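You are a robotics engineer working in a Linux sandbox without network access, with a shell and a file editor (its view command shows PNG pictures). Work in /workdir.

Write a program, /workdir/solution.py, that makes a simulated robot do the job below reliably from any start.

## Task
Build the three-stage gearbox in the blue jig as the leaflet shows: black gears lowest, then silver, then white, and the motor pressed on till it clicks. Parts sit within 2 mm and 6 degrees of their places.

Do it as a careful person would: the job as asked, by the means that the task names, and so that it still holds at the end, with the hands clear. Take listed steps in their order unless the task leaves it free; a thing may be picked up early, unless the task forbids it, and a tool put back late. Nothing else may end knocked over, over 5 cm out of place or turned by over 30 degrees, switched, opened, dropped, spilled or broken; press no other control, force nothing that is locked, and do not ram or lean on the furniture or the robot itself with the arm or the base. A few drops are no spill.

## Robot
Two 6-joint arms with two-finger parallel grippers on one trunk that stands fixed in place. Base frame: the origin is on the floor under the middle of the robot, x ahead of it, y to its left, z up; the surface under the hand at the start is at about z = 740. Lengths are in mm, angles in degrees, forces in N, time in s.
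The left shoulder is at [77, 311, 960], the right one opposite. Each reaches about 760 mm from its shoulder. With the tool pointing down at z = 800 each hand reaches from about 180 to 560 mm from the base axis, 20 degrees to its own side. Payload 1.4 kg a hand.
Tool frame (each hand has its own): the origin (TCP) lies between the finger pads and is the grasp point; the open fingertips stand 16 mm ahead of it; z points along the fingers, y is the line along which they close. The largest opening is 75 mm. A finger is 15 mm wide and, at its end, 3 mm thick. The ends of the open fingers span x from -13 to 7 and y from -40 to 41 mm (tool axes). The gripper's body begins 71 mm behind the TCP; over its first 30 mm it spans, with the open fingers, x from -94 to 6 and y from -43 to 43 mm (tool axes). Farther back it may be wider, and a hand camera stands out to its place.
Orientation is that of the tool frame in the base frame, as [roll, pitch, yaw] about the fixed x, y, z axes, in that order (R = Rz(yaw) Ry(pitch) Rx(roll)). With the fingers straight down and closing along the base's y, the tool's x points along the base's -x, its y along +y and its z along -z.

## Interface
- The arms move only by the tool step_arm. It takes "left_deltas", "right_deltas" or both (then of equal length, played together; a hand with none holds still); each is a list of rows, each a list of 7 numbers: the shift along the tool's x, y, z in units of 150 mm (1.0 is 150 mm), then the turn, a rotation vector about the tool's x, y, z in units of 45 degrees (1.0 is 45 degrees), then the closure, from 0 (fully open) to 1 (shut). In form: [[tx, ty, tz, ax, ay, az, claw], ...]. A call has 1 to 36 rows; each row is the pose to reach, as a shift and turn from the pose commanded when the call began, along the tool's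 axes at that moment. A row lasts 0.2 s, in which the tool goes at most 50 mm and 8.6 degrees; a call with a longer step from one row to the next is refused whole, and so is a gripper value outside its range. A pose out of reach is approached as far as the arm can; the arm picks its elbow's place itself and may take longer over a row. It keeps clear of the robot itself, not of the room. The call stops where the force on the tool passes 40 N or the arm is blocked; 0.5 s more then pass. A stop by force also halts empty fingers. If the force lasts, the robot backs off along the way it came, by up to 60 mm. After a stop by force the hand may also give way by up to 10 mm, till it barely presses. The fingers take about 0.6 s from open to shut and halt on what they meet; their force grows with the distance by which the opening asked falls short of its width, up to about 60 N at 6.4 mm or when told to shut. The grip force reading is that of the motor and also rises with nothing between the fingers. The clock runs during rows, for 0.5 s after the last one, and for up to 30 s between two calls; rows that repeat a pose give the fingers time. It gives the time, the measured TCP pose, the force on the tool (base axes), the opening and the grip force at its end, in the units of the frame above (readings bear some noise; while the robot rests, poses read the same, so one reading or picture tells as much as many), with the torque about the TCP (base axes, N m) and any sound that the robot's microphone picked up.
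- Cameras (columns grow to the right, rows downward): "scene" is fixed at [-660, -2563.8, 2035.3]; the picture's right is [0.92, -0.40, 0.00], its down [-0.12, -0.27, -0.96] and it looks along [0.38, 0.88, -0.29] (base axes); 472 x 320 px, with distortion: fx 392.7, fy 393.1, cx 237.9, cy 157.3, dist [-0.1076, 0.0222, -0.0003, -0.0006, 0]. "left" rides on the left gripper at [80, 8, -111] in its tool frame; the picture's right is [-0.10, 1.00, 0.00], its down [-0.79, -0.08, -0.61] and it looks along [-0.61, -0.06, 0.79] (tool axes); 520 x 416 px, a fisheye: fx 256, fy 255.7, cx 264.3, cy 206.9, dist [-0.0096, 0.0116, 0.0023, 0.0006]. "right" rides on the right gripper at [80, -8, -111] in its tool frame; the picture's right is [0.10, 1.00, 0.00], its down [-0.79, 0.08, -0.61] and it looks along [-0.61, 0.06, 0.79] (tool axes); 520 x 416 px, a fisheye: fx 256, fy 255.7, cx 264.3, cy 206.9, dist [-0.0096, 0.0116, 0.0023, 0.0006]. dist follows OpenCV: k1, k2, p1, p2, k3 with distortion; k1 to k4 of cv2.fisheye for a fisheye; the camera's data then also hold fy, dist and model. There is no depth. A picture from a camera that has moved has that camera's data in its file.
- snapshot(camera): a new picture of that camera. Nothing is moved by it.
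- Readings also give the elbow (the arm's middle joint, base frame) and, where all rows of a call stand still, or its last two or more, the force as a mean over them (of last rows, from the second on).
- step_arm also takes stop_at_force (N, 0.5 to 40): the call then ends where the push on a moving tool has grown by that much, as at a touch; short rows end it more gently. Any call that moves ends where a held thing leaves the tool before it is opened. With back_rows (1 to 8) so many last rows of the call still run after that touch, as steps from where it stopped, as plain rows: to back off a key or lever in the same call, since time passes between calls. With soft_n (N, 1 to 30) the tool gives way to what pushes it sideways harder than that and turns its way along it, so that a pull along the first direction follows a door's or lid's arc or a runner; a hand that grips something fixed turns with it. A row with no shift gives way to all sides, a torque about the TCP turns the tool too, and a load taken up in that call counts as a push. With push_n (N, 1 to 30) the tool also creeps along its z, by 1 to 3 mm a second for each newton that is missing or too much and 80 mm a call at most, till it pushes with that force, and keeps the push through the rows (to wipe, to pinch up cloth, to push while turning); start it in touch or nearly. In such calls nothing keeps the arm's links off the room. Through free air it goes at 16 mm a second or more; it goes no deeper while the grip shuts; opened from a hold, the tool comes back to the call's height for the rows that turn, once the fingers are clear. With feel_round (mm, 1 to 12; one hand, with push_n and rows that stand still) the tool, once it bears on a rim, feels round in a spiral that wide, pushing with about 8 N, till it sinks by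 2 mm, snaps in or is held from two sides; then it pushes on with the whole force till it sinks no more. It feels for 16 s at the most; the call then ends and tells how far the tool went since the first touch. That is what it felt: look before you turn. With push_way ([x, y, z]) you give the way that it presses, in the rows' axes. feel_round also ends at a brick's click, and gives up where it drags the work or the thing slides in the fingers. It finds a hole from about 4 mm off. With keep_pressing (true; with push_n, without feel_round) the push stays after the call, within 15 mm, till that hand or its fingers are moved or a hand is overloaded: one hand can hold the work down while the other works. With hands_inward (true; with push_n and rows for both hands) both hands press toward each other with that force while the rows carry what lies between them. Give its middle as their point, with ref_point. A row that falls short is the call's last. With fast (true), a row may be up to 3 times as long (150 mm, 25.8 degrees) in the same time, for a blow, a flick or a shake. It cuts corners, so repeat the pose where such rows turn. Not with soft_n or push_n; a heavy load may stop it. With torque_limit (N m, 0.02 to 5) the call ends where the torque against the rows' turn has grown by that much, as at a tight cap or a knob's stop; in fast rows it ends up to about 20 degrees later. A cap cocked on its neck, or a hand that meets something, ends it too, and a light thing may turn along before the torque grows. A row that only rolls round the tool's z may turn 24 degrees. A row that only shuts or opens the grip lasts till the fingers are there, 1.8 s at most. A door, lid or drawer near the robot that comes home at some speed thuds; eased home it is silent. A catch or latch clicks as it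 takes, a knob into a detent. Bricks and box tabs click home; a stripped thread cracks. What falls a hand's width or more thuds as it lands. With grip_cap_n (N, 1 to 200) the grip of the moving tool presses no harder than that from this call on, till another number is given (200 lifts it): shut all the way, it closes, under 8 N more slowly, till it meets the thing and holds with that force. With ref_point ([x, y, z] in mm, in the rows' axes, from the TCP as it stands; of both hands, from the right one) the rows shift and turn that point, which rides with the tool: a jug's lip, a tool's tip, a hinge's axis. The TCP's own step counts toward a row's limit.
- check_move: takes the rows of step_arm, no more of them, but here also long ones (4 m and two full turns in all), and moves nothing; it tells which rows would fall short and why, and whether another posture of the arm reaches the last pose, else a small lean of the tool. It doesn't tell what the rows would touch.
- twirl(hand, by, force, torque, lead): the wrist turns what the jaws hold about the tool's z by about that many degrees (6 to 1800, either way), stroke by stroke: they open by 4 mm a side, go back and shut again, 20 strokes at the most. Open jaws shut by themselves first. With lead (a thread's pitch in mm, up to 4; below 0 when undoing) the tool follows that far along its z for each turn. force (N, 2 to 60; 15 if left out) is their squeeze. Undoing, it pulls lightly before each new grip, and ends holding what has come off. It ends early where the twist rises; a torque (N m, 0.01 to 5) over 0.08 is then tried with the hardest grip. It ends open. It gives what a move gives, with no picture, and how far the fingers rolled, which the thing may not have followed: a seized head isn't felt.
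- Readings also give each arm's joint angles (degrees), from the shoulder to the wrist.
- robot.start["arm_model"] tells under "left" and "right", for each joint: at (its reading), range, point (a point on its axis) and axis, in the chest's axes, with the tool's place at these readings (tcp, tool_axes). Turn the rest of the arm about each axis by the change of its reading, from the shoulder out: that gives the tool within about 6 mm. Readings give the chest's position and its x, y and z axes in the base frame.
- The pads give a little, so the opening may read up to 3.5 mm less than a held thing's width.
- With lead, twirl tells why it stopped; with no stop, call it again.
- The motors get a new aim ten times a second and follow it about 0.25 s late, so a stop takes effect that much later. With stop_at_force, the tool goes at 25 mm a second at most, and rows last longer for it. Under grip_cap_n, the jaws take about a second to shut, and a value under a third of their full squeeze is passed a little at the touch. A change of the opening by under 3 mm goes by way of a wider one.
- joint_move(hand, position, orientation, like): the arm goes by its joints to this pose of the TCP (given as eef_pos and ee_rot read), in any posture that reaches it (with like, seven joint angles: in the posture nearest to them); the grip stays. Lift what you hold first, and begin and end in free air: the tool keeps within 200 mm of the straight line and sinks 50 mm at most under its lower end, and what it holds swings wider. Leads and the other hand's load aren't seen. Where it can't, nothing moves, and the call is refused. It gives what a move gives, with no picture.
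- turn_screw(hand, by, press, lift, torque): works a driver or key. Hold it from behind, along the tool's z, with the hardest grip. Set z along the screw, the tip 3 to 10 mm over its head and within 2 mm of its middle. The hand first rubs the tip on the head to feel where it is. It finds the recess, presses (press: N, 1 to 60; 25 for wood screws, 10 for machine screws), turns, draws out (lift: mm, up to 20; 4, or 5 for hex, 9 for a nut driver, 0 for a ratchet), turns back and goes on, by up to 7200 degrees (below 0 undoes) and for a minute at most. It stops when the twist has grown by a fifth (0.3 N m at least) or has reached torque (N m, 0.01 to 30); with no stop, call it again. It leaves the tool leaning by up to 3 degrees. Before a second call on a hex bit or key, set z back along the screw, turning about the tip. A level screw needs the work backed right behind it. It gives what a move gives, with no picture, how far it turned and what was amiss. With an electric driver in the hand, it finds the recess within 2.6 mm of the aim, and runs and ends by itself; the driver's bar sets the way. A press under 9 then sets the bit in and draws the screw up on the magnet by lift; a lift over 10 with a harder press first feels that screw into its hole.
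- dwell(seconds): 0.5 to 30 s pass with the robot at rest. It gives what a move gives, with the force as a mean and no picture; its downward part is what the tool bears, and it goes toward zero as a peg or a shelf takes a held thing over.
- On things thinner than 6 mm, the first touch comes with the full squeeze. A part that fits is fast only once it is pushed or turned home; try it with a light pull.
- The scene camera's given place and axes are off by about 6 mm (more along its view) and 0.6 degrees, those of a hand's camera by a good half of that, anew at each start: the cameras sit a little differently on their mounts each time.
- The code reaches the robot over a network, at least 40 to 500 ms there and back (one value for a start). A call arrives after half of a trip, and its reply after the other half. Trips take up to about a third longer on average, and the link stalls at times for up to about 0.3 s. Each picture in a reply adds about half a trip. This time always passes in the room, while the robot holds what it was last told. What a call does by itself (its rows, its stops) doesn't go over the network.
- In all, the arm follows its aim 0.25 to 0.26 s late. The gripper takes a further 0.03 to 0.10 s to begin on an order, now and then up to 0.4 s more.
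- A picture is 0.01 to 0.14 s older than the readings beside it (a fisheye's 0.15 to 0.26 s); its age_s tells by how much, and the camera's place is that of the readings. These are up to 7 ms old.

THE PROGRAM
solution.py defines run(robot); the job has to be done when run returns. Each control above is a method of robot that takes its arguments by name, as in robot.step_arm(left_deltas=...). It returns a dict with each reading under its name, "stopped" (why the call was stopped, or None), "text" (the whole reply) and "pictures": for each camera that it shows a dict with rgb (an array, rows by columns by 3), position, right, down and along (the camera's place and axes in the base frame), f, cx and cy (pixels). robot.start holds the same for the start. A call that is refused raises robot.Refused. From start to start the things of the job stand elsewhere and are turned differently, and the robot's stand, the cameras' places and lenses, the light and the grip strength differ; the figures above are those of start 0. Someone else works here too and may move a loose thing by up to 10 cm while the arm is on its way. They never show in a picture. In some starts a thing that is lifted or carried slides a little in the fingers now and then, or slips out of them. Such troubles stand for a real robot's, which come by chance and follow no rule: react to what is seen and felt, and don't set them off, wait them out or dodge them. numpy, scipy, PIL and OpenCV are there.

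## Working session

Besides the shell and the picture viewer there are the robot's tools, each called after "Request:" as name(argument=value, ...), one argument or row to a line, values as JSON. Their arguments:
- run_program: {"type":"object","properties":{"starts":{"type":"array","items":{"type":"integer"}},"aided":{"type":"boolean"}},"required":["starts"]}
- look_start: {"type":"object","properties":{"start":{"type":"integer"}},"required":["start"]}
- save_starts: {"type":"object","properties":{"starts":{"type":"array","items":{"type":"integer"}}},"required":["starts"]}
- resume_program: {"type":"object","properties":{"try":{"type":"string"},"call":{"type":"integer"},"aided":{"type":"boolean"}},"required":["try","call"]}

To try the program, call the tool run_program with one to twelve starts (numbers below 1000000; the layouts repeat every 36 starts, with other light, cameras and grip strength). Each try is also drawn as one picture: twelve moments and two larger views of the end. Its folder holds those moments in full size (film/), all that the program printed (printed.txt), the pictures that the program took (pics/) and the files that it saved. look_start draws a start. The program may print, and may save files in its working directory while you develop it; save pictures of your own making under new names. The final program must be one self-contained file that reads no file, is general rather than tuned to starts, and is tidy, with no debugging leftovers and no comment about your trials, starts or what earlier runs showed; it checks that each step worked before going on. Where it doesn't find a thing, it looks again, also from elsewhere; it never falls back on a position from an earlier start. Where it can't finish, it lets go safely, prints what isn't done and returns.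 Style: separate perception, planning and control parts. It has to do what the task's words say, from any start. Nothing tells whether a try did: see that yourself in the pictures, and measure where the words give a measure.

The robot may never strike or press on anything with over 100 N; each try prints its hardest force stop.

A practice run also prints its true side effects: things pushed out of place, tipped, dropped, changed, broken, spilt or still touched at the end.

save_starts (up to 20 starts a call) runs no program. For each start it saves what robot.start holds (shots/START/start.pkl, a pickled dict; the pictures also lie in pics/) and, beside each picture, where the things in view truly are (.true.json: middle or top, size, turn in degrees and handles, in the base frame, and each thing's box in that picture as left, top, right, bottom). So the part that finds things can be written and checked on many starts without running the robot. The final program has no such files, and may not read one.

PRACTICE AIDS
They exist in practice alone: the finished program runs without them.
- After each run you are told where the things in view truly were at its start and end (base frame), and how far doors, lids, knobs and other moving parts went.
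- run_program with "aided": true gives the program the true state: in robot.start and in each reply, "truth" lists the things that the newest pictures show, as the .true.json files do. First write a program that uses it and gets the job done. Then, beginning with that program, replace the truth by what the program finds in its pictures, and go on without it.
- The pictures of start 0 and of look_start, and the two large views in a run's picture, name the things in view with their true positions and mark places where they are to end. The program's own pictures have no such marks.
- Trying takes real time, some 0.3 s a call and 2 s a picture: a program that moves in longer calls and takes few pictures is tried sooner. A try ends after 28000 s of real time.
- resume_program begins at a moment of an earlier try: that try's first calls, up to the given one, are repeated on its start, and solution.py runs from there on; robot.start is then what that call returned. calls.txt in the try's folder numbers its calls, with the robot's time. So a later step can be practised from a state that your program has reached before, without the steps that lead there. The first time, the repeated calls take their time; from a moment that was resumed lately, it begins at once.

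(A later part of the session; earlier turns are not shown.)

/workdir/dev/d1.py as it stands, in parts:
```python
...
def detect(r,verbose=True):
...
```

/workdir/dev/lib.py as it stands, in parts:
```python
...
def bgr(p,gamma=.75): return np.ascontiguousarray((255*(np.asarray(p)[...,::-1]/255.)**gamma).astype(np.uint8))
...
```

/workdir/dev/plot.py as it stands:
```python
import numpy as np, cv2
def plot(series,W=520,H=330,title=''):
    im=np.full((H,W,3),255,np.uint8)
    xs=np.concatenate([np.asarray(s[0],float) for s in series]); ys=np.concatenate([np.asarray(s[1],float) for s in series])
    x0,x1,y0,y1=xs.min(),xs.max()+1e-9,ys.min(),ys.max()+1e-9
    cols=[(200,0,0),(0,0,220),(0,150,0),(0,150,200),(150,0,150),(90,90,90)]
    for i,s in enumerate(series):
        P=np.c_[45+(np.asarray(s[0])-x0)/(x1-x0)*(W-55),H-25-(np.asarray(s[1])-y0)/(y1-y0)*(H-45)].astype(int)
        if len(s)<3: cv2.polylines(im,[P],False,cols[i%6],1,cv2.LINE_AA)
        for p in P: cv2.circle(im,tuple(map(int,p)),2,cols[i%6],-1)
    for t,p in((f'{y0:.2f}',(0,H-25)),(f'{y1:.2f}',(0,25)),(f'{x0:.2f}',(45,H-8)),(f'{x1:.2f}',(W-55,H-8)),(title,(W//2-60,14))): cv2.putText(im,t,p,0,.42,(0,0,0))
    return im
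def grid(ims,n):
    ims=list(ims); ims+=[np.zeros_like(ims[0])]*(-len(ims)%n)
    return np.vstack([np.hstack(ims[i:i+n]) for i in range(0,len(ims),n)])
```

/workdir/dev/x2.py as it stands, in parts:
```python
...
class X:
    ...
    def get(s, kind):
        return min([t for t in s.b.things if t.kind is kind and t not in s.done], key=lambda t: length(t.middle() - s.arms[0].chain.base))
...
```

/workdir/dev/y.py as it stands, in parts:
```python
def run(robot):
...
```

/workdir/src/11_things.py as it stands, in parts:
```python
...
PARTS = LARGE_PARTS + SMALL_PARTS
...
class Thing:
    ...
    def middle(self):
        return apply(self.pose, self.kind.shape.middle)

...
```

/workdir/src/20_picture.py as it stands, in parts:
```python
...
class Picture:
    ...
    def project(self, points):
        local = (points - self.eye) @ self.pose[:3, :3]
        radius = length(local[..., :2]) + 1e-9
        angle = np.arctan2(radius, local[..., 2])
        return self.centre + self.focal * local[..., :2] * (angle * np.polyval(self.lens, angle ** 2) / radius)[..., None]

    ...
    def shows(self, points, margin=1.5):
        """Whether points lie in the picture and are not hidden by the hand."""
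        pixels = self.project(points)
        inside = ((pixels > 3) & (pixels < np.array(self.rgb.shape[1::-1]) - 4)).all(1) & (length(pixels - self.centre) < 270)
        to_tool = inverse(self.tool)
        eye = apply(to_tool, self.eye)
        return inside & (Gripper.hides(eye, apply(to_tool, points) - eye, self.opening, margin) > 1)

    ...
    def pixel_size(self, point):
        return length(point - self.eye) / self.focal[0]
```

```bash
cd /workdir; cat src/40_arm.py; cat dev/build.py dev/rec.py dev/lib.py
```

```text
# ================================================================ control

class Setback(Exception):
    """A step did not go as planned and has to be tried again."""


class Drive:
    """What an arm's motors have been told, and how far they rest behind it.

    A joint stops short by its friction, against the way it last went, and sags under the load
    in the hand. Both are learnt from the moves, and so is the command itself, which the robot
    changes when a move is stopped or falls short.
    """
    STIFFNESS = np.array([80, 76, 76, 11, 10, 10])
    SAG = np.array([0, -.13, -.12, 0, 0, 0])
    SCATTER = np.array([.15, .35, .5, .3, .2, .15])

    def __init__(self, chain, q):
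        self.chain, self.command = chain, q.copy()
        self.friction, self.mass = np.array([.38, 1.38, .88, .68, .6, .68]), 0.0
        self.belief = Belief()
        self.belief.reset(self, np.diag([.1] * 6 + [0] * 7) ** 2)

    def correct(self, change):
        self.friction = self.friction + change[:6]
        self.command = self.command - change[6:12]
        self.mass += change[12]

    def sag(self, q):
        """The lag of each joint under one kilogram in the hand."""
        lever = self.chain.jacobian(q, self.chain.tool(q)[:3, 3])[2] / RAD / 1000
        return 9.81 * lever / self.STIFFNESS / RAD

    def aim(self, q, direction=0):
        """The command under which joints that go in a direction come to rest at q."""
        return q + self.friction * direction + self.SAG + self.mass * self.sag(q)

    def learn(self, q, direction, lead):
        """Learns from where joints came to rest, under a command that led the present one."""
        went = direction != 0
        rows = np.c_[np.diag(direction), np.eye(6), self.sag(q)]
        residual = np.clip(self.command + lead - self.aim(q, direction), -2.5, 2.5)
        self.belief.update(rows[went], residual[went], np.diag(self.SCATTER[went] ** 2))

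    def load(self, mass):
        self.mass = mass
        self.belief.fade(self, slice(12, 13), np.zeros(1), (0.15 * mass) ** 2)

    def lose_track(self, q):
        self.command = self.aim(q)
        self.belief.fade(self, slice(6, 12), np.zeros(6), self.friction ** 2)


class Arm:
    """Moves one arm by joint paths, and leaves its motors slack within their friction."""
    ROW_SHIFT, ROW_TURN, MOST_ROWS = 46.0, 8.0, 36
    PULSE_START, PULSE_GAIN = np.array([.72, 1.6, 1.1, .8, .78, .75]), 0.7
    PULSE_SCATTER = np.array([.12, .3, .35, .09, .07, .1])

    def __init__(self, robot, name, belief):
        self.robot, self.name = robot, name
        self.side = 1 if name == 'left' else -1
        model = robot.start['arm_model'][name]
        self.chain = Chain(model, np.round(robot.start['chest position']))
        self.q, self.play = self.chain.angles(model['at']), np.zeros(6)
        self.sensor = Sensor(self.chain, self.q, robot.start['pictures'][name], belief)
        self.drive = Drive(self.chain, self.q)
        self.pulse_start = np.tile(self.PULSE_START, (2, 1))
        self.asked_opening = Gripper.WIDEST
        self.read(robot.start)

    def read(self, reply, direction=np.zeros(6)):
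        """Takes the angles from a reply, sharpened by the finer reading of the tool's pose."""
        self.reply = reply
        self.opening, self.squeeze = reply[self.name + '_gripper_width'], reply[self.name + '_finger_force']
        q = self.chain.angles(reply[self.name + '_joint angles'])
        roll, pitch, yaw = reply[self.name + '_ee_rot']
        tool = shift(*reply[self.name + '_eef_pos']) @ turn('z', yaw) @ turn('y', pitch) @ turn('x', roll)
        weights = np.array([.4] * 3 + [.7] * 3)
        jacobian = self.chain.jacobian(q, tool[:3, 3]) * weights[:, None]
        error = difference(tool, self.chain.tool(q)) * weights
        q = q + np.linalg.solve(jacobian.T @ jacobian + np.eye(6), jacobian.T @ error)
        crossed = (q - self.q) * (abs(q - self.q) > 0.12) / Sensor.HALF_PLAY
        self.play = np.where(direction, direction, np.clip(self.play + crossed, -1, 1))
        self.q = q
        self.sensor.moved_to(q, self.play)

    def tool(self):
        """Where the tool truly is."""
        return self.sensor.present_tool()

    def picture(self):
        data = self.robot.snapshot(camera=self.name)['pictures'][self.name]
        return Picture(data, self.sensor, self.play, self.opening)

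    def rows_needed(self, start, end):
        poses = self.chain.tool(np.linspace(start, end, 5))
        steps = np.array([difference(b, a) for a, b in zip(poses, poses[1:])])
        return 4 * max(length(steps[:, :3]).max() / self.ROW_SHIFT, length(steps[:, 3:]).max() / self.ROW_TURN)

    def send(self, commands, direction=np.zeros(6), **options):
        """Plays joint commands, one a row, with more rows between those that lie far apart."""
        rows = [self.drive.command]
        for command in commands:
            count = max(1, int(np.ceil(self.rows_needed(rows[-1], command))))
            rows += list(np.linspace(rows[-1], command, count + 1)[1:])
        closure = float(np.clip(1 - self.asked_opening / Gripper.WIDEST, 0, 1))
        for first in range(1, len(rows), self.MOST_ROWS):
            part = np.array(rows[first:first + self.MOST_ROWS])
            poses = inverse(self.chain.tool(self.drive.command)) @ self.chain.tool(part)
            deltas = [[*map(float, difference(p, np.eye(4)) / np.repeat([150, 45], 3)), closure] for p in poses]
            reply = self.robot.step_arm(**{self.name + '_deltas': deltas}, **options)
            self.drive.command = part[-1]
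            self.read(reply, direction)
            if reply['stopped'] or 'out of reach' in reply['text']:
                self.drive.lose_track(self.q)
                raise Setback(reply['stopped'] or 'a move fell short')

    def follow(self, path, rest=1, free=True):
        """Goes through joint angles, one set a row. Moves in free air teach the drive."""
        commands, previous = [], self.q
        direction, travel = np.zeros(6), np.zeros(6)
        for q in path:
            travel = np.where((q - previous) * travel < 0, 0, travel) + q - previous
            direction = np.where(abs(travel) > 0.1, np.sign(travel), direction)
            if not commands:
                commands.append(self.drive.aim(self.q, direction))
            commands.append(self.drive.aim(q, direction))
            previous = q
        if abs(path[-1] - self.q).max() > 10:
            self.pulse_start[:] = self.PULSE_START
        lead = direction * self.drive.friction
        direction = direction * (abs(travel) > 0.8)
        self.send(commands + commands[-1:] * rest + [commands[-1] - lead], direction)
        if free and direction.any():
            self.drive.learn(self.q, direction, lead)

    def move(self, *waypoints, speed=0.9, **options):
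        """Goes through joint waypoints, gently at the start and at the end."""
        points = np.array([self.q, *waypoints])
        marks = np.cumsum([0] + [self.rows_needed(a, b) + 1e-6 for a, b in zip(points, points[1:])])
        ramp = 3
        count = max(2, int(np.ceil(marks[-1] / speed + ramp - 1)))
        pace = np.minimum(np.minimum(np.arange(count) + 1, count - np.arange(count) - .5), ramp)
        progress = np.cumsum(pace) / pace.sum() * marks[-1]
        self.follow(np.array([np.interp(progress, marks, joint) for joint in points.T]).T, **options)

    def aim(self, tool):
        """The motor angles for a true pose of the tool, approached from here."""
        travel = self.sensor.solve(tool, self.play) - self.q
        return self.sensor.solve(tool, np.where(abs(travel) > 0.15, np.sign(travel), self.play))

    def glide(self, goal, speed=0.5, **options):
        """Takes the tool to a pose along a straight line."""
        tool = self.tool()
        twist = difference(goal, tool)
        count = int(length(twist[:3]) / 15) + 1
        self.move(*[self.aim(nudged(tool, twist * (k + 1) / count)) for k in range(count)], speed=speed, **options)

    def error(self, goal, point):
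        """The twist about a point that would take the tool to a pose."""
        tool = self.tool()
        return carried(point - tool[:3, 3]) @ difference(goal, tool)

    def best_step(self, error, jacobian):
        """The step of those joints whose gain is worth their scatter."""
        scatter = (self.PULSE_SCATTER * length(jacobian.T)) ** 2
        options = [(error @ error, np.zeros(6))]
        for moving in map(np.array, list(itertools.product((False, True), repeat=6))[1:]):
            step = np.zeros(6)
            step[moving] = np.linalg.lstsq(jacobian[:, moving], error, rcond=None)[0]
            options.append((length(error - jacobian @ step) ** 2 + scatter @ (moving * (1 + step ** 2)), step))
        return min(options, key=lambda option: option[0])[1]

    def settle(self, goal, point, weights, tolerance, tries=7):
        """Brings the tool close to a pose by short pulses, which break a joint loose for a small
        step. The weights turn a twist about the point into a distance; returns what is left."""
        for _ in range(tries):
            error = weights @ self.error(goal, point)
            step = self.best_step(error, weights @ self.chain.jacobian(self.q, point))
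            if length(error) < tolerance or not step.any():
                break
            way = np.sign(step)
            wanted = self.q + step + abs(way) * (way - self.play) * Sensor.HALF_PLAY
            if abs(step).max() > 1.2:
                self.move(wanted, speed=0.1)
                continue
            entry = (way > 0).astype(int), np.arange(6)
            pulse = self.drive.aim(self.q) + way * self.pulse_start[entry] + step / self.PULSE_GAIN
            self.send([pulse, pulse, self.drive.aim(wanted)])
            self.pulse_start[entry] += way * np.clip(wanted - self.q, -0.35, 0.35)
        return length(weights @ self.error(goal, point))

    def arc(self, point):
        """How a point in the hand moves as the shoulder alone lowers it by 1 mm."""
        motion = self.chain.jacobian(self.q, point)[:3, 1]
        return motion / -motion[2]

    def dip(self, point, depth):
        """Lowers a point in the hand by the shoulder alone. Friction holds the other joints, so
        the path is known far better than that of a move of all of them."""
        step = np.eye(6)[1] * depth / -self.chain.jacobian(self.q, point)[2, 1]
        self.follow([self.q + step * share for share in (.3, .6, .85, 1)], free=False)

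    def grip(self, opening):
        self.asked_opening = float(np.clip(opening, 0, Gripper.WIDEST))
        self.send([self.drive.command] * 2)
"""build.py [extra dev files]: src/*.py (+ extras, + recorder) -> solution.py ; 'final' = no extras"""
import sys,glob
def source(): return ''.join(open(f).read() for f in sorted(glob.glob('/workdir/src/*.py')))
if __name__=='__main__':
    s=source()
    if sys.argv[1:]!=['final']:
        for f in sys.argv[1:]+['rec']: s+='\n\n'+open(f'/workdir/dev/{f}.py').read()
    open('/workdir/solution.py','w').write(s); compile(s,'solution.py','exec'); print(s.count('\n'),'lines')
import pickle, time, traceback, io, os
np.set_printoptions(precision=2, suppress=True, linewidth=200)
_run = run
class Recorder:
    def __init__(s, robot):
        s._r = robot; s.start = robot.start; s.Refused = robot.Refused; s.log = []; s.notes = []; s.base = 0; s.checks = {}
    def __getattr__(s, name):
        f = getattr(s._r, name)
        def call(**kw):
            t = time.time()
            try: out = f(**kw)
            except s.Refused as e:
                s.log.append((name, kw, str(e), 0)); raise
            o = dict(out)
            if o.get('pictures'): o['pictures'] = {k: {**p, 'rgb': cv2.imencode('.png', p['rgb'])[1]} for k, p in o['pictures'].items()}
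            s.log.append((name, kw, o, time.time() - t)); return out
        return call
    def checkpoint(s, tag, state):
        class P(pickle.Pickler):
            def persistent_id(p, o):
                if o is s: return 'robot'
                if isinstance(o, Kind): return 'kind ' + o.name
                if isinstance(o, type) and globals().get(o.__name__) is o: return 'class ' + o.__name__
        b = io.BytesIO(); P(b, 2).dump(state); s.checks[tag] = (s.base + len(s.log), b.getvalue())
    def restore(s, run, tag):
        n, data = pickle.load(open(f'/workdir/runs/{run}/checks.pkl', 'rb'))[tag]; s.base = n
        class U(pickle.Unpickler):
            def persistent_load(u, i):
                if i == 'robot': return s
                if i[:5] == 'class': return globals()[i[6:]]
                return next(k for k in [JIG, KIT_PLATE, TRAY, LEAFLET, *PARTS] if k.name == i[5:])
        return U(io.BytesIO(data)).load()
def run(robot):
    r = Recorder(robot); t = time.time()
    try: _run(r)
    except Exception: print(traceback.format_exc()[-900:])
    pickle.dump((r.start, r.log, r.notes), open('rec.pkl', 'wb')); pickle.dump(r.checks, open('checks.pkl', 'wb'))
    print('calls', len(r.log), 'pics', sum(l[0] == 'snapshot' for l in r.log), 'real %.0f cpu %.0f' % (time.time() - t, time.process_time()))
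import os; os.environ['OMP_NUM_THREADS']=os.environ['OPENBLAS_NUM_THREADS']='1'
import sys,glob,pickle,time,json; sys.path.insert(0,'/workdir/dev')
for _f in sorted(glob.glob('/workdir/src/*.py')): exec(compile(open(_f).read(),_f,'exec'))
from plot import grid,plot
np.set_printoptions(precision=2,suppress=True,linewidth=200)
def load(run):
    st,log,notes=pickle.load(open(f'/workdir/runs/{run}/rec.pkl','rb'))
    for l in log:
        if isinstance(l[2],dict):
            for p in (l[2].get('pictures') or {}).values(): p['rgb']=cv2.imdecode(p['rgb'],1)
    return st,log,notes
def bgr(p,gamma=.75): return np.ascontiguousarray((255*(np.asarray(p)[...,::-1]/255.)**gamma).astype(np.uint8))
class FakeStart:
    def __init__(s,st): s.start=st
def setup(run):
    st,log,notes=load(run); B=Belief(); arms={n:Arm(FakeStart(st),n,B) for n in('right','left')}
    pics=[]
    for n in notes:
        rep=log[n[2]][2]; p=Picture(rep['pictures'][n[1]],arms[n[1]].sensor,n[3],n[4]); p.tag=n[0]; p.name=n[1]; p.truth=rep.get('truth'); pics.append(p)
    return B,arms,pics
def draw(p,things,sc=3,half=75,gamma=.75,text='',others=None,c=None):
    uv=np.vstack([visible_edges(p,t,[o for o in (others or things) if o is not t])[0] for t in things])
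    if c is None: c=p.project(apply(things[0].pose,things[0].kind.shape.middle))
    c=np.clip(np.array(c).astype(int),half,[520-half,416-half]); x0,y0=c-half
    im=cv2.resize(bgr(p.rgb[y0:y0+2*half,x0:x0+2*half],gamma),None,fx=sc,fy=sc,interpolation=cv2.INTER_CUBIC)
    for u in ((uv-[x0,y0]+.5)*sc-.5): cv2.circle(im,(int(round(u[0])),int(round(u[1]))),1 if sc>2.5 else 0,(0,0,255),-1)
    im=np.ascontiguousarray(im[::-1,::-1]); cv2.putText(im,text,(3,16),0,.5,(0,255,255),1); return im
RUNS=['011_start0','011_start1','011_start5']+[f'012_start{s}' for s in(2,3,4,7,10,14,16,17,18,20,22)]
def ready(run):
    B,arms,pics=setup(run); vals,J=pickle.load(open('/workdir/dev/calibs.pkl','rb'))[run]
    for n,a in arms.items(): a.sensor.values[:]=vals[n]
    for p in pics: p.place()
    return B,arms,pics,J
def truths(pics):
    th={}
    for p in pics:
        for t in p.truth or []: th[(t['name'],tuple(t['centre']))]=t
    return list(th.values())
def orthoT(pics,T,x0,x1,y0,y1,res,pw=8):
    X,Y=np.meshgrid(np.arange(x0,x1,res),np.arange(y1,y0,-res)); P=apply(T,np.dstack([X,Y,0*X]).reshape(-1,3)); acc=np.zeros((len(P),3)); W=np.zeros(len(P))
    for p in pics:
        d=length(P-p.eye); w=p.shows(P,4)*((p.eye[2]-P[:,2])/d**2*300)**pw
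        im=cv2.remap(p.rgb,p.project(P).reshape(*X.shape,2).astype(np.float32),None,cv2.INTER_CUBIC).reshape(-1,3); acc+=im*w[:,None]; W+=w
    return np.clip(acc/(W[:,None]+1e-30),0,255).reshape(*X.shape,3)
KN={'gear cover':COVER,'ball bearing':BEARING,'output spindle':SPINDLE,'planet carrier':CARRIER,'geared motor':MOTOR,'gear tray':TRAY,'leaflet':LEAFLET,**{k.name+' gear':k for k in PLANETS+RINGS}}
def truth_thing(t):
    k=KN[t['name']]; return Thing(k,shift(*t['centre'][:2],t['foot_top_z'][0])@turn('z',t['yaw']+(90 if k in(SPINDLE,CARRIER,LEAFLET) else 0)))
def rows_for(B,p,t): return B.rows((t,np.eye(6)),(p.sensor,-p.sensor.camera_jacobian(p,t.pose[:3,3])))
KINDS={k.name:k for k in [JIG,KIT_PLATE,TRAY,LEAFLET,*PARTS]}
def shots(run,start=None):
    st,log,notes=load(run); st0=load(start)[0] if start else st; B=Belief(); arms={n:Arm(FakeStart(st0),n,B) for n in('right','left')}; out=[]
    import copy
    for n in notes:
        if not isinstance(n,dict): continue
        sen=copy.copy(arms[n['arm']].sensor); sen.values=n['values']; rep=log[n['call']][2]
        p=Picture(rep['pictures'][n['arm']],sen,n['play'],n['opening']); p.tag=n['tag']; p.name=n['arm']; p.truth=rep.get('truth'); p.things=[Thing(KINDS[k],T) for k,T in n['things']]; p.call=n['call']; out.append(p)
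    return out
def crop(p,sc=3,half=60,marks=True,gamma=.75):
    c=p.project(p.things[-1].middle()) if p.things else p.project(apply(p.tool,[0,0,14]))
    ts=p.things if marks and p.things else [Thing(PLANETS[0],shift(z=-1000))]
    return draw(p,ts,sc,half,gamma,f'{p.call} {p.tag}',c=c)
```

```bash
cd /workdir; cat dev/x2.py dev/y.py dev/d1.py dev/x1.py dev/sh.py dev/c8.py
```

```text
KN = {'gear cover': COVER, 'ball bearing': BEARING, 'output spindle': SPINDLE, 'planet carrier': CARRIER, 'geared motor': MOTOR, 'gear tray': TRAY, 'leaflet': LEAFLET, **{k.name + ' gear': k for k in PLANETS + RINGS}}
GR = {COVER: (26.5, 58), BEARING: (3, 26), SPINDLE: (45, 43), CARRIER: (10, 43), MOTOR: (32, 36.4), **{k: (2, 16) for k in PLANETS}, **{k: (4, 58) for k in RINGS}}
MASS = {COVER: .08, SPINDLE: .09, CARRIER: .075, MOTOR: .23, RINGS[0]: .14, RINGS[1]: .12, RINGS[2]: .02, BEARING: .02}
def viewq(arm, X, yaw, pitch, ang, d):
    az = heading(X - arm.chain.base)
    R = turn('z', az) @ turn('y', 180 - pitch) @ turn('z', -yaw)
    ray = R[:3, :3] @ [-np.sin(ang * RAD), 0, np.cos(ang * RAD)]
    T = shift(*(X - d * ray - R[:3, :3] @ arm.sensor.mount[:3, 3])) @ R
    q = arm.chain.solve(T)
    return q if arm.chain.margin(q) > 6 and T[2, 3] > 850 else None
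class X:
    def __init__(s, robot, J):
        s.robot = robot; s.b = Bench(); s.arms = [Arm(robot, n, s.b.belief) for n in ('right', 'left')]; s.done = []
        s.jig = s.b.add(JIG, shift(*J, TABLE) @ turn('z', 90), [8, 8, .1, .03, .03, 3]); s.truth(robot.start)
        for a in s.arms[::-1]: s.park(a)
        for a in s.arms[::-1]:
            P = s.jig.pose[:3, 3] + (0, 0, 35)
            a.move(a.chain.solve(hand_pose(a.chain, heading(P - a.chain.base), 400, 950, 10)))
            for yaw, pitch, ang, d in [(0, 10, 10, 240), (55, 15, 15, 220), (30, 30, 20, 200), (-30, 30, 10, 220), (-55, 10, 25, 230), (0, 0, 35, 250)]:
                for extra in range(0, 40, 5):
                    q = viewq(a, P, yaw, pitch + extra, ang, d)
                    if q is not None: a.move(q); s.look(a, 'cal', s.jig); break
            a.move(a.chain.solve(hand_pose(a.chain, heading(P - a.chain.base), 400, 950, 10)))
            if a.side > 0: s.park(a)
    def park(s, a): a.move(a.chain.solve(hand_pose(a.chain, 65 * a.side, 330, 980, 0)))
    def truth(s, rep):
        for t in rep.get('truth') or []:
            k = KN[t['name']]
            if sum(o.kind is k for o in s.b.things) < k.count and not any(o.kind is k and length(o.middle()[:2] - t['centre'][:2]) < 15 for o in s.b.things):
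                s.b.add(k, shift(*t['centre'][:2], t['foot_top_z'][0]) @ turn('z', t['yaw'] + (90 if k in (SPINDLE, CARRIER, LEAFLET) else 0)), [2, 2, .3, .1, .1, 2])
    def look(s, a, tag, *things):
        p = a.picture(); rep = s.robot.log[-1][2]; out = []
        for t in things:
            f = s.b.observe(p, t); out.append('%s %.2f/%.0f' % (t.kind.name, f.support, f.surprise))
        s.robot.notes.append(dict(tag=tag, arm=a.name, call=len(s.robot.log) - 1, play=a.play.copy(), opening=a.opening, values=a.sensor.values.copy(), things=[(t.kind.name, t.pose.copy()) for t in things]))
        s.truth(rep)
        if tag != 'cal': print('  ', tag, ' '.join(out))
        return rep
    def true_of(s, rep, t):
        c = [u for u in rep.get('truth') or [] if KN[u['name']] is t.kind]
        if c:
            u = min(c, key=lambda u: length(t.middle() - u['centre'])); print('    truth', u['centre'], u['foot_top_z'], u['yaw'], u['tilt'], 'est', t.pose[:3, 3], heading(t.pose[:3, 0]).round(1), tilt_of(t.pose).round(1))
    def plan(s, part, goal, arms=None, want=13):
        low, width = GR[part.kind]; best = []
        A, Pi = [g.ravel() for g in np.meshgrid(np.arange(0, 360, 10), [5, 13, 20, 27, 34, 41, 48])]
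        G = grasp_pose(A, Pi, low); balls = hand_balls(min(75, width + 12)); others = [t for t in s.b.things if t is not part]
        own = clearance(placed(hand_balls(width + 3)[:, :], G), [Thing(part.kind, np.eye(4))])
        for a in arms or s.arms:
            def cost(pose, things, balls):
                T = pose @ G; q = a.chain.solve(T); m = np.minimum(a.chain.margin(q), a.chain.margin(a.chain.solve(shift(z=45) @ T))); c = np.full(len(G), 1e9); ok = (m > 5) & (own > 0.5)
                if ok.any(): c[ok] = 3 * np.maximum(5 - clearance(placed(balls, T[ok]), things), 0) ** 2 + (q[ok, 5] / 40) ** 2 + (np.maximum(25 - m[ok], 0) / 6) ** 2
                return c
            c1 = cost(part.pose, others, balls) + ((Pi - want) / 7) ** 2
            for k in np.arange(0, 360, part.kind.period or 20):
                c = c1 + cost(goal @ turn('z', k), [t for t in others if t is not s.jig], hand_balls(width + 6)); i = c.argmin(); best.append((c[i], a, G[i], k, A[i], Pi[i]))
        return min(best, key=lambda b: b[0])
    def over(s, a, T, z=900):
        up = a.tool(); up[2, 3] = max(up[2, 3], z)
        while a.chain.margin(a.chain.solve(up)) < 4: up[:2, 3] += 0.03 * (a.chain.base[:2] - up[:2, 3])
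        hi = T.copy(); hi[2, 3] = max(hi[2, 3], z)
        while a.chain.margin(a.chain.solve(hi)) < 4: hi[:2, 3] += 0.03 * (a.chain.base[:2] - hi[:2, 3])
        a.move(a.aim(up), a.aim(hi), a.aim(T), speed=.7)
    def pick(s, part, goal, **kw):
        c, a, G, k, ang, pitch = s.plan(part, goal, **kw); print(part.kind.name, a.name, 'cost %.1f' % c, ang, pitch, k); low, width = GR[part.kind]
        o = s.arms[a.side < 0]
        if abs(o.q[0] - 65 * o.side) > 3: s.over(o, o.tool(), 950); s.park(o)
        a.asked_opening = min(75, width + 14)
        s.over(a, shift(z=part.kind.shape.height - low + 14) @ part.pose @ G); rep = s.look(a, 'above', part)
        u = min([u for u in rep['truth'] if KN[u['name']] is part.kind], key=lambda u: length(part.middle() - u['centre']))
        if length(part.middle()[:2] - u['centre'][:2]) > 6:
            print('   MOVED'); part.place = shift(*u['centre'][:2], u['foot_top_z'][0]) @ turn('z', u['yaw'] + (90 if part.kind in (SPINDLE, CARRIER) else 0)); s.b.belief.reset(part, np.diag([2, 2, .3, .1, .1, 2]) ** 2); return s.pick(part, goal, **kw)
        a.glide(shift(z=3) @ part.pose @ G, .15); T = part.pose @ G
        e = a.settle(T, T[:3, 3], np.diag([1, 1, .6, .3, .3, .2]), .8); print('   at grasp', a.error(T, T[:3, 3]))
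        s.look(a, 'at', part)
        a.grip(width - 6); a.drive.load(MASS.get(part.kind, .01)); s.b.take(part, a.sensor); print('   grip', a.opening, a.reply[a.name + '_finger_force'], a.error(T, T[:3, 3]))
        a.glide(shift(z=35) @ a.tool(), .25); g0 = part.place.copy(); s.true_of(s.look(a, 'held', part), part); print('   in hand', difference(part.place, g0), a.opening)
        return a, k
    def place(s, a, part, base, offset, depth, spread, miss=(0, 0), press=3):
        goal = lambda up: shift(*miss, up) @ base.pose @ offset @ inverse(part.place)
        pt = lambda: part.pose[:3, 3] + part.pose[:3, 2] * (25 if part.kind is COVER else 9 if part.kind is MOTOR else 0)
        stack = [s.jig] + [t for t in s.done[-4:] if t.kind is not BEARING]
        s.over(a, goal(depth + 14), 900 + GR[part.kind][0]); s.look(a, 'over', *stack, part)
        if part.kind is COVER: depth = 5.5
        a.glide(shift(*-4 * a.arc(pt())) @ goal(depth), .12)
        for n in range(2):
            W = np.diag([1, 1, .12, .3, .3, .5 if part.kind.period else .02]); W[:2, 2] = a.arc(pt())[:2]; k = len(s.robot.log)
            e = a.settle(shift(*-4 * a.arc(pt())) @ goal(depth), pt(), W, .35); print('   settle %.2f in %d' % (e, len(s.robot.log) - k), a.error(goal(depth), pt()), a.drive.mass)
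            if n == 0: s.look(a, 'hover', *stack, part)
        q = a.q; a.dip(pt(), 5 - a.error(goal(depth), pt())[2]); print('   dip', a.error(goal(0), pt()), a.q - q)
        a.glide(goal(-press), .04, free=False); print('   down', a.error(goal(0), pt()), np.array(a.reply[a.name + '_force']), a.drive.command - a.q)
        if part.kind is MOTOR: return
        s.true_of(s.look(a, 'down'), part)
        a.drive.load(0); a.grip(min(75, GR[part.kind][1] + 8)); s.b.put(part, base, offset, spread); s.done.append(part)
        a.glide(shift(z=30) @ a.tool(), .25); s.true_of(s.look(a, 'left', *stack, part), part)
    def get(s, kind):
        return min([t for t in s.b.things if t.kind is kind and t not in s.done], key=lambda t: length(t.middle() - s.arms[0].chain.base))
    def step(s, kind, base, offset, depth, spread=(.3, .3, 2, .3, .3, .5), want=13, **kw):
        print('----'); part = s.get(kind); a, k = s.pick(part, base.pose @ offset, want=want); s.place(a, part, base, offset @ turn('z', k), depth, spread, **kw); s.robot.checkpoint(len(s.done), s); print('  CHECK', len(s.done), s.robot.checks[len(s.done)][0]); return part
def run(robot):
    s = X(robot, (526, 1)); robot.checkpoint(0, s)
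    cover = s.step(COVER, s.jig, shift(z=22), 33)
    for k, z in zip(RINGS, (56, 74, 89)): r = s.step(k, s.jig, shift(z=z), 5.5, spread=(.3, .3, .5, .3, .3, .5), press=1)
    part = s.get(MOTOR); off = shift(z=95); a, k = s.pick(part, s.jig.pose @ off); off = off @ turn('z', k)
    s.place(a, part, s.jig, off, 5.5, None, press=0)
    goal = lambda up: shift(0, 0, up) @ s.jig.pose @ off @ inverse(part.place); pt = lambda: part.pose[:3, 3]
    s.true_of(s.look(a, 'down'), part)
    robot.checkpoint('m', (s, a, part, off)); print('CHECK m', robot.checks['m'][0])
    for n in (10, 20, 30):
        try: a.send([a.drive.command] * 8, push_n=n, push_way=[float(v) for v in -a.tool()[2, :3]])
        except Setback as e: print(e)
        print('   press', n, a.error(goal(0), pt()), np.array(a.reply[a.name + '_force']), a.drive.command - a.q, a.reply['text'].split('chest axes')[1][70:500])
        s.true_of(s.look(a, 'down'), part)
from lib import *
def detect(r,verbose=True):
    B,arms,pics,J=ready(r); S=[p for i,p in enumerate(p for p in pics if p.tag=='survey') if i%7]; b=Bench(); t0=time.time()
    b.add(JIG,J); b.add(KIT_PLATE,J@shift(258,0)); f=Finder(b,S); t1=time.time()
    s1=f.find_flat(LEAFLET,'paper',np.array([70,210]),np.arange(-30,31,2),-26); s2=f.find_flat(TRAY,'blue',np.array([100,80]),np.arange(0,180,3)); t2=time.time()
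    ev={}; ad=f.adopt
    def adopt(g): e=f.evidence(g); t=ad(g); ev[t]=e; return t
    f.adopt=adopt
    for kinds in (LARGE_PARTS,SMALL_PARTS,PARTS): f.find(kinds)
    T=truths(pics); out=[]
    for t in b.things[2:]:
        c=[u for u in T if KN[u['name']] is t.kind]
        if not c: continue
        u=min(c,key=lambda u:length(t.middle()[:2]-u['centre'][:2])); e=t.middle()[:2]-u['centre'][:2]; dy=wrap(heading(t.pose[:3,0])-u['yaw']-(90 if t.kind is LEAFLET else 0),t.kind.period) if t.kind.period>=180 else 0
        if length(e)>5 or abs(dy)>15 or abs(tilt_of(t.pose)-u['tilt'])>10 or t.kind in(TRAY,LEAFLET) or ev[t][1]<1.3: out.append('%s %s %.0f tilt %.0f/%.0f %s'%(t.kind.name,e.round(),dy,tilt_of(t.pose),u['tilt'],np.round(ev.get(t,0),1)))
    print(r,'%.1f %.1f %.1f s'%(t1-t0,t2-t1,time.time()-t2),'%.2f %.2f'%(s1,s2),'LACKS',[k.name for k in PARTS if b.lacks(k)],' | '.join(out),flush=True)
    return b,f
if __name__=='__main__':
    from multiprocessing import Pool
    cv2.setNumThreads(1)
    def go(r): detect(r)
    with Pool(2) as P: P.map(go,sys.argv[1:] or RUNS,1)
def hand_pose(arm, azimuth, radius, z, pitch, yaw=0.):
    return shift(*arm.chain.base[:2]) @ turn('z', azimuth) @ shift(radius, 0, z) @ turn('y', 180 - pitch) @ turn('z', -yaw)
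def viewq(arm, X, yaw, pitch, ang, d):
    az = heading(X - arm.chain.base)
    R = turn('z', az) @ turn('y', 180 - pitch) @ turn('z', -yaw)
    ray = R[:3, :3] @ [-np.sin(ang * RAD), 0, np.cos(ang * RAD)]
    T = shift(*(X - d * ray - R[:3, :3] @ arm.sensor.mount[:3, 3])) @ R
    q = arm.chain.solve(T)
    return q if arm.chain.margin(q) > 6 and T[2, 3] > 850 else None
def run(robot):
    B = Belief(); arms = [Arm(robot, n, B) for n in ('right', 'left')]
    park = lambda a: a.move(a.chain.solve(hand_pose(a, 65 * a.side, 330, 980, 0)))
    for a in arms[::-1]: park(a)
    cands = []
    def snap(a, tag):
        p = a.picture(); robot.notes.append((tag, a.name, len(robot.log) - 1, a.play.copy(), a.opening, a.command.copy(), a.q.copy(), a.lag.copy())); return p
    for a in arms:
        for az, r, pitch in [(50, 500, 15), (20, 500, 15), (-10, 500, 15), (-38, 500, 15), (-36, 330, 0), (0, 310, 0), (36, 310, 0)]:
            a.move(a.chain.solve(hand_pose(a, az * a.side, r, 930, pitch))); p = snap(a, 'survey')
            R, G, Bl = cv2.split(p.rgb); m = ((Bl > 1.25 * G) & (Bl > 1.7 * R) & (Bl > 25)).astype(np.uint8)
            n, lab, st, ce = cv2.connectedComponentsWithStats(m)
            for i in range(1, n):
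                if st[i, 4] < 300: continue
                X = p.at_height(np.argwhere(lab == i)[:, ::-1].astype(float), 775.)
                c = X.mean(0); ext = np.percentile(length(X - c), 98)
                if 30 < ext < 60 and 250 < c[0] < 700 and p.shows(c + 55 * np.array([[1, 0, 0], [-1, 0, 0], [0, 1, 0], [0, -1, 0]])).all(): cands.append(c)
        park(a)
    J = np.median(cands, 0); print('jig', J.round(), len(cands))
    for a in arms:
        a.move(a.chain.solve(hand_pose(a, heading(J - a.chain.base), 400, 950, 10)))
        for yaw, pitch, ang, d in [(0, 10, 10, 240), (55, 15, 15, 220), (30, 30, 20, 200), (-30, 30, 10, 220), (-55, 10, 25, 230), (0, 0, 35, 250)]:
            for extra in range(0, 40, 5):
                q = viewq(a, J, yaw, pitch + extra, ang, d)
                if q is not None: a.move(q); snap(a, 'jig'); break
        a.move(a.chain.solve(hand_pose(a, heading(J - a.chain.base), 400, 950, 10))); park(a)
    print('lag', arms[0].lag.round(2).tolist())
from lib import *
import argparse; ap=argparse.ArgumentParser(); ap.add_argument('run'); ap.add_argument('--st'); ap.add_argument('--half',type=int,default=60); ap.add_argument('--sc',type=float,default=2.5); ap.add_argument('--cols',type=int,default=5); ap.add_argument('--no',action='store_true'); ap.add_argument('--tags'); ap.add_argument('--sl',default=':')
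a=ap.parse_args(); P=[p for p in shots(a.run,a.st) if (p.tag in a.tags.split(',') if a.tags else p.tag!='cal')]; P=eval(f'P[{a.sl}]')
cv2.imwrite('/workdir/view/a.png',grid([crop(p,a.sc,a.half,not a.no) for p in P],a.cols))
from lib import *
import re
def observe(B,p,t,others=(),update=True):
    p.place(); H=rows_for(B,p,t); f=fit_edges(p,t,B.spread(H)+np.diag([.2**2]*3+[.05**2]*3),others)
    if update and f.support>.45 and f.surprise<40: B.update(H,f.measured,f.noise); p.place()
    return f
cal={}
for r in RUNS:
    B,arms,pics=setup(r); J=[float(v) for v in re.search(r'jig \[(.*)\]',open(f'/workdir/runs/{r}/printed.txt').read())[1].split()]
    jig=Thing(JIG,shift(J[0],J[1],TABLE)@turn('z',90)); B.reset(jig,np.diag([15,15,.1,.03,.03,6])**2); F=[]
    V=[p for p in pics if p.tag=='jig']
    for p in V: p.sensor.moved_to(p.q,p.play); F.append(observe(B,p,jig))
    sd=np.sqrt(B.covariance.diagonal()[-6:]); j1=jig.pose[:3,3].copy()
    plate=Thing(KIT_PLATE,jig.pose@shift(258,0)); B.reset(plate,np.diag([4,4,.5,.03,.03,1])**2)
    things=[truth_thing(t) for t in truths(pics) if t['tilt']<1]; true={t:t.pose.copy() for t in things}
    for t in things: B.reset(t,np.diag([6,6,.3,.2,.2,3])**2)
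    things=[jig,plate]+things; G=[]
    for p in sorted([p for p in pics if p.tag=='survey'],key=lambda p:length(p.eye-jig.pose[:3,3])):
        p.sensor.moved_to(p.q,p.play); p.place()
        for t in sorted(things,key=lambda t:-t.kind.shape.radius):
            if t.kind in(TRAY,LEAFLET) or length(t.middle()-p.eye)>420 or (t is not plate and not p.shows(t.middle()[None])[0]): continue
            f=observe(B,p,t,[o for o in things if o is not t and o.kind is not LEAFLET and length(o.middle()-t.middle())<o.kind.shape.radius+t.kind.shape.radius+70])
            if f.count: G.append(f)
    E=np.array([t.pose[:2,3]-true[t][:2,3] for t in true if t.kind not in(TRAY,LEAFLET)])
    print(r,j1,sd[:2],jig.pose[:3,3],np.array([f.surprise for f in F]).round(0),'bad',sum(f.support<.45 or f.surprise>40 for f in G),'/',len(G),'err',E.mean(0),E.std(0))
    for a in arms.values(): a.sensor.values[36:]=0
    cal[r]=({n:a.sensor.values for n,a in arms.items()},jig.pose)
pickle.dump(cal,open('calibs.pkl','wb'))
```

```bash
cd /workdir/dev; cat > d2.py <<'EOF'
from d1 import *
r=sys.argv[1]
b,f=detect(r)
ims=[]
for s in f.sights:
    p=s.picture; im=bgr(p.rgb).copy()
    im[~s.open]=im[~s.open]//2
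    for t in b.things:
        if t.kind in PARTS:
            u=p.project(t.middle()); 
            if p.shows(t.middle()[None])[0]:
                col={'black planet':(0,0,255),'silver planet':(255,0,255),'white planet':(0,255,255)}.get(t.kind.name,(255,255,0))
                cv2.circle(im,(int(u[0]),int(u[1])),int(t.kind.shape.radius/p.pixel_size(t.middle()))+3,col,1)
    ims.append(np.ascontiguousarray(im[::-1,::-1]))
cv2.imwrite('/workdir/view/a.png',grid(ims,3))
EOF
python3 d2.py 011_start0
```

```text
011_start0 6.7 13.2 47.2 s 0.44 0.73 LACKS ['black planet'] leaflet [-3.  2.] 0 tilt 0/0 0 | tray [ 6. -2.] 1 tilt 0/0 0 | silver planet [-166.   97.] 0 tilt 0/0 [3096.3    2.9] | silver planet [-139.  140.] 0 tilt 0/0 [2215.8    2.6] | silver planet [-51. -37.] 0 tilt 0/0 [1789.3    2.8] | white planet [53. 34.] 0 tilt 0/0 [1424.7    2.4] | white planet [-26.  67.] 0 tilt 0/0 [1356.1    2.4] | black planet [-15. 182.] 0 tilt 0/0 [804.6   1.8] | black planet [-1. -0.] 0 tilt 90/0 [552.5   1.2]
```

View /workdir/view/a.png

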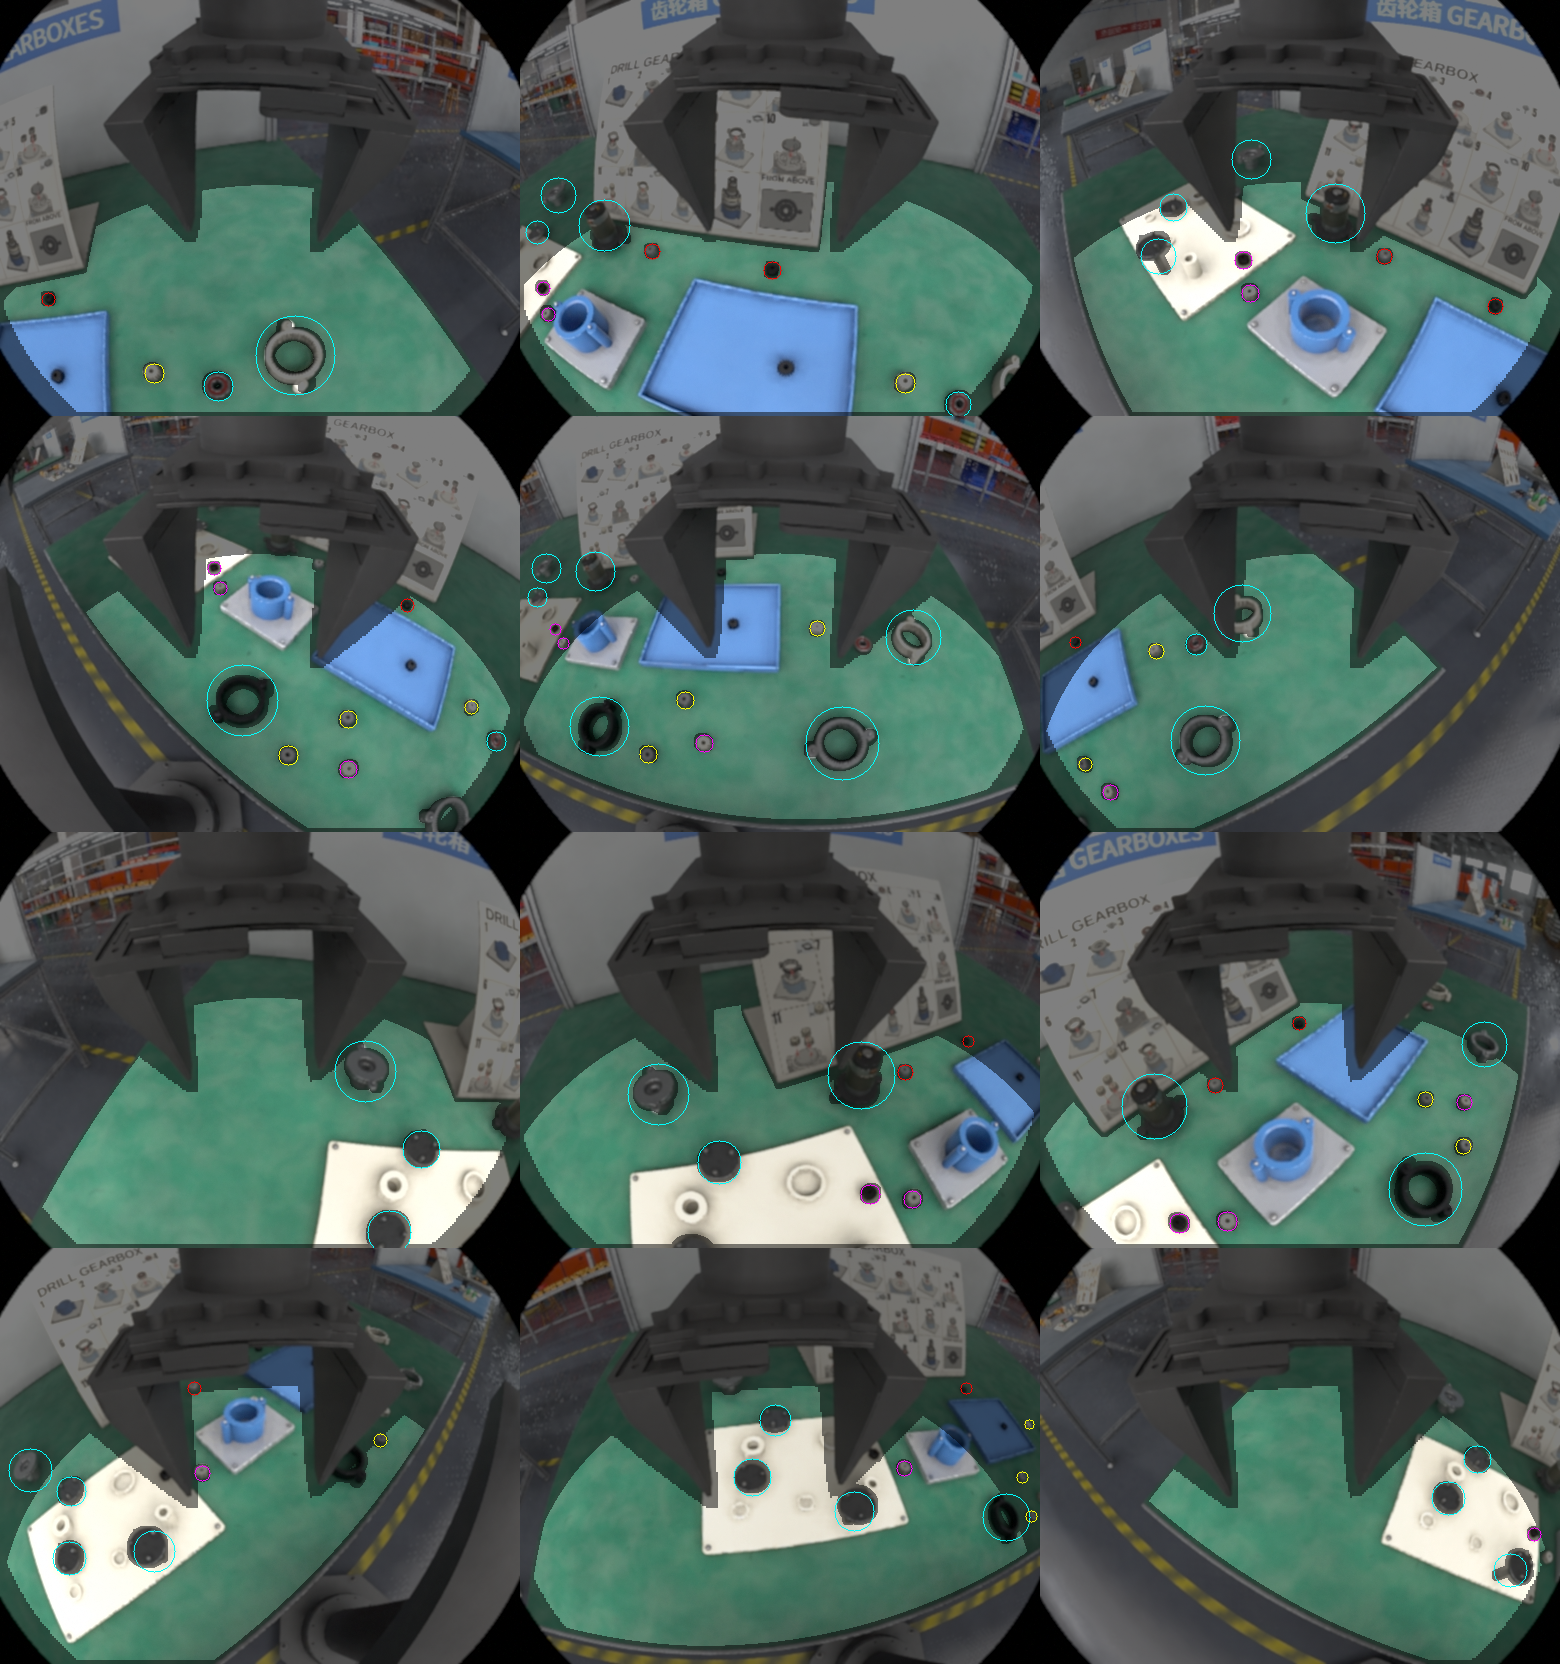

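```bash
cd /workdir; tail -qn1 runs/012_start*/printed.txt runs/02*/printed.txt; cd dev; cat > d3.py <<'EOF'
from d1 import *
import cProfile,pstats
cv2.setNumThreads(1)
cProfile.run("detect('011_start0')",'/tmp/p'); pstats.Stats('/tmp/p').sort_stats('tottime').print_stats(22)
EOF
python3 d3.py | cut -c1-150
```

```text
calls 58 pics 24 real 153 cpu 1
calls 56 pics 23 real 138 cpu 1
calls 58 pics 24 real 139 cpu 1
calls 58 pics 24 real 143 cpu 1
calls 56 pics 23 real 133 cpu 1
calls 58 pics 24 real 143 cpu 1
calls 58 pics 24 real 138 cpu 1
calls 58 pics 24 real 149 cpu 1
calls 58 pics 24 real 141 cpu 1
calls 58 pics 24 real 138 cpu 1
calls 58 pics 24 real 141 cpu 1
calls 32 pics 14 real 82 cpu 1
calls 162 pics 0 real 233 cpu 1
calls 162 pics 0 real 266 cpu 1
calls 162 pics 0 real 256 cpu 1
calls 162 pics 0 real 251 cpu 1
calls 183 pics 44 real 500 cpu 8
calls 235 pics 0 real 267 cpu 1
calls 235 pics 0 real 283 cpu 1
calls 235 pics 0 real 274 cpu 1
calls 129 pics 33 real 368 cpu 7
011_start0 11.9 12.5 60.0 s 0.44 0.73 LACKS ['black planet'] leaflet [-3.  2.] 0 tilt 0/0 0 | tray [ 6. -2.] 1 tilt 0/0 0 | silver planet [-166.   97.
Tue Dec 22 23:05:23 2026    /tmp/p

         10204696 function calls (10204631 primitive calls) in 85.286 seconds

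   Ordered by: internal time
   List reduced from 584 to 22 due to restriction <22>

   ncalls  tottime  percall  cumtime  percall filename:lineno(function)
   429762   15.224    0.000   15.224    0.000 {method 'reduce' of 'numpy.ufunc' objects}
    29746   14.922    0.001   14.922    0.001 {matchTemplate}
    99228   10.430    0.000   20.649    0.000 /workdir/src/10_solids.py:29(cast)
   129234    4.567    0.000    4.567    0.000 /workdir/src/10_solids.py:34(crossings)
      216    4.200    0.019   11.854    0.055 /workdir/src/10_solids.py:5(clip_rays)
    27965    1.880    0.000   43.679    0.002 /workdir/src/23_colours.py:66(render)
    55678    1.808    0.000    4.761    0.000 /workdir/src/20_picture.py:32(project)
       12    1.408    0.117    1.446    0.121 /workdir/src/23_colours.py:60(keep_within)
    18416    1.306    0.000    3.395    0.000 /workdir/src/20_picture.py:38(rays)
   139232    1.278    0.000    1.371    0.000 /workdir/src/00_head.py:46(apply)
    27965    1.249    0.000    1.249    0.000 {method 'argmin' of 'numpy.ndarray' objects}
    30398    1.206    0.000    2.257    0.000 /workdir/src/23_colours.py:47(fit)
    30058    1.205    0.000    3.007    0.000 /workdir/src/23_colours.py:91(gain)
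   100388    1.125    0.000    2.269    0.000 /workdir/src/00_head.py:31(turn)
    27713    0.999    0.000   48.758    0.002 /workdir/src/23_colours.py:95(match)
       91    0.995    0.011    0.995    0.011 {filter2D}
   100094    0.987    0.000    0.987    0.000 {built-in method builtins.abs}
   249559    0.911    0.000    0.911    0.000 {built-in method numpy.array}
```

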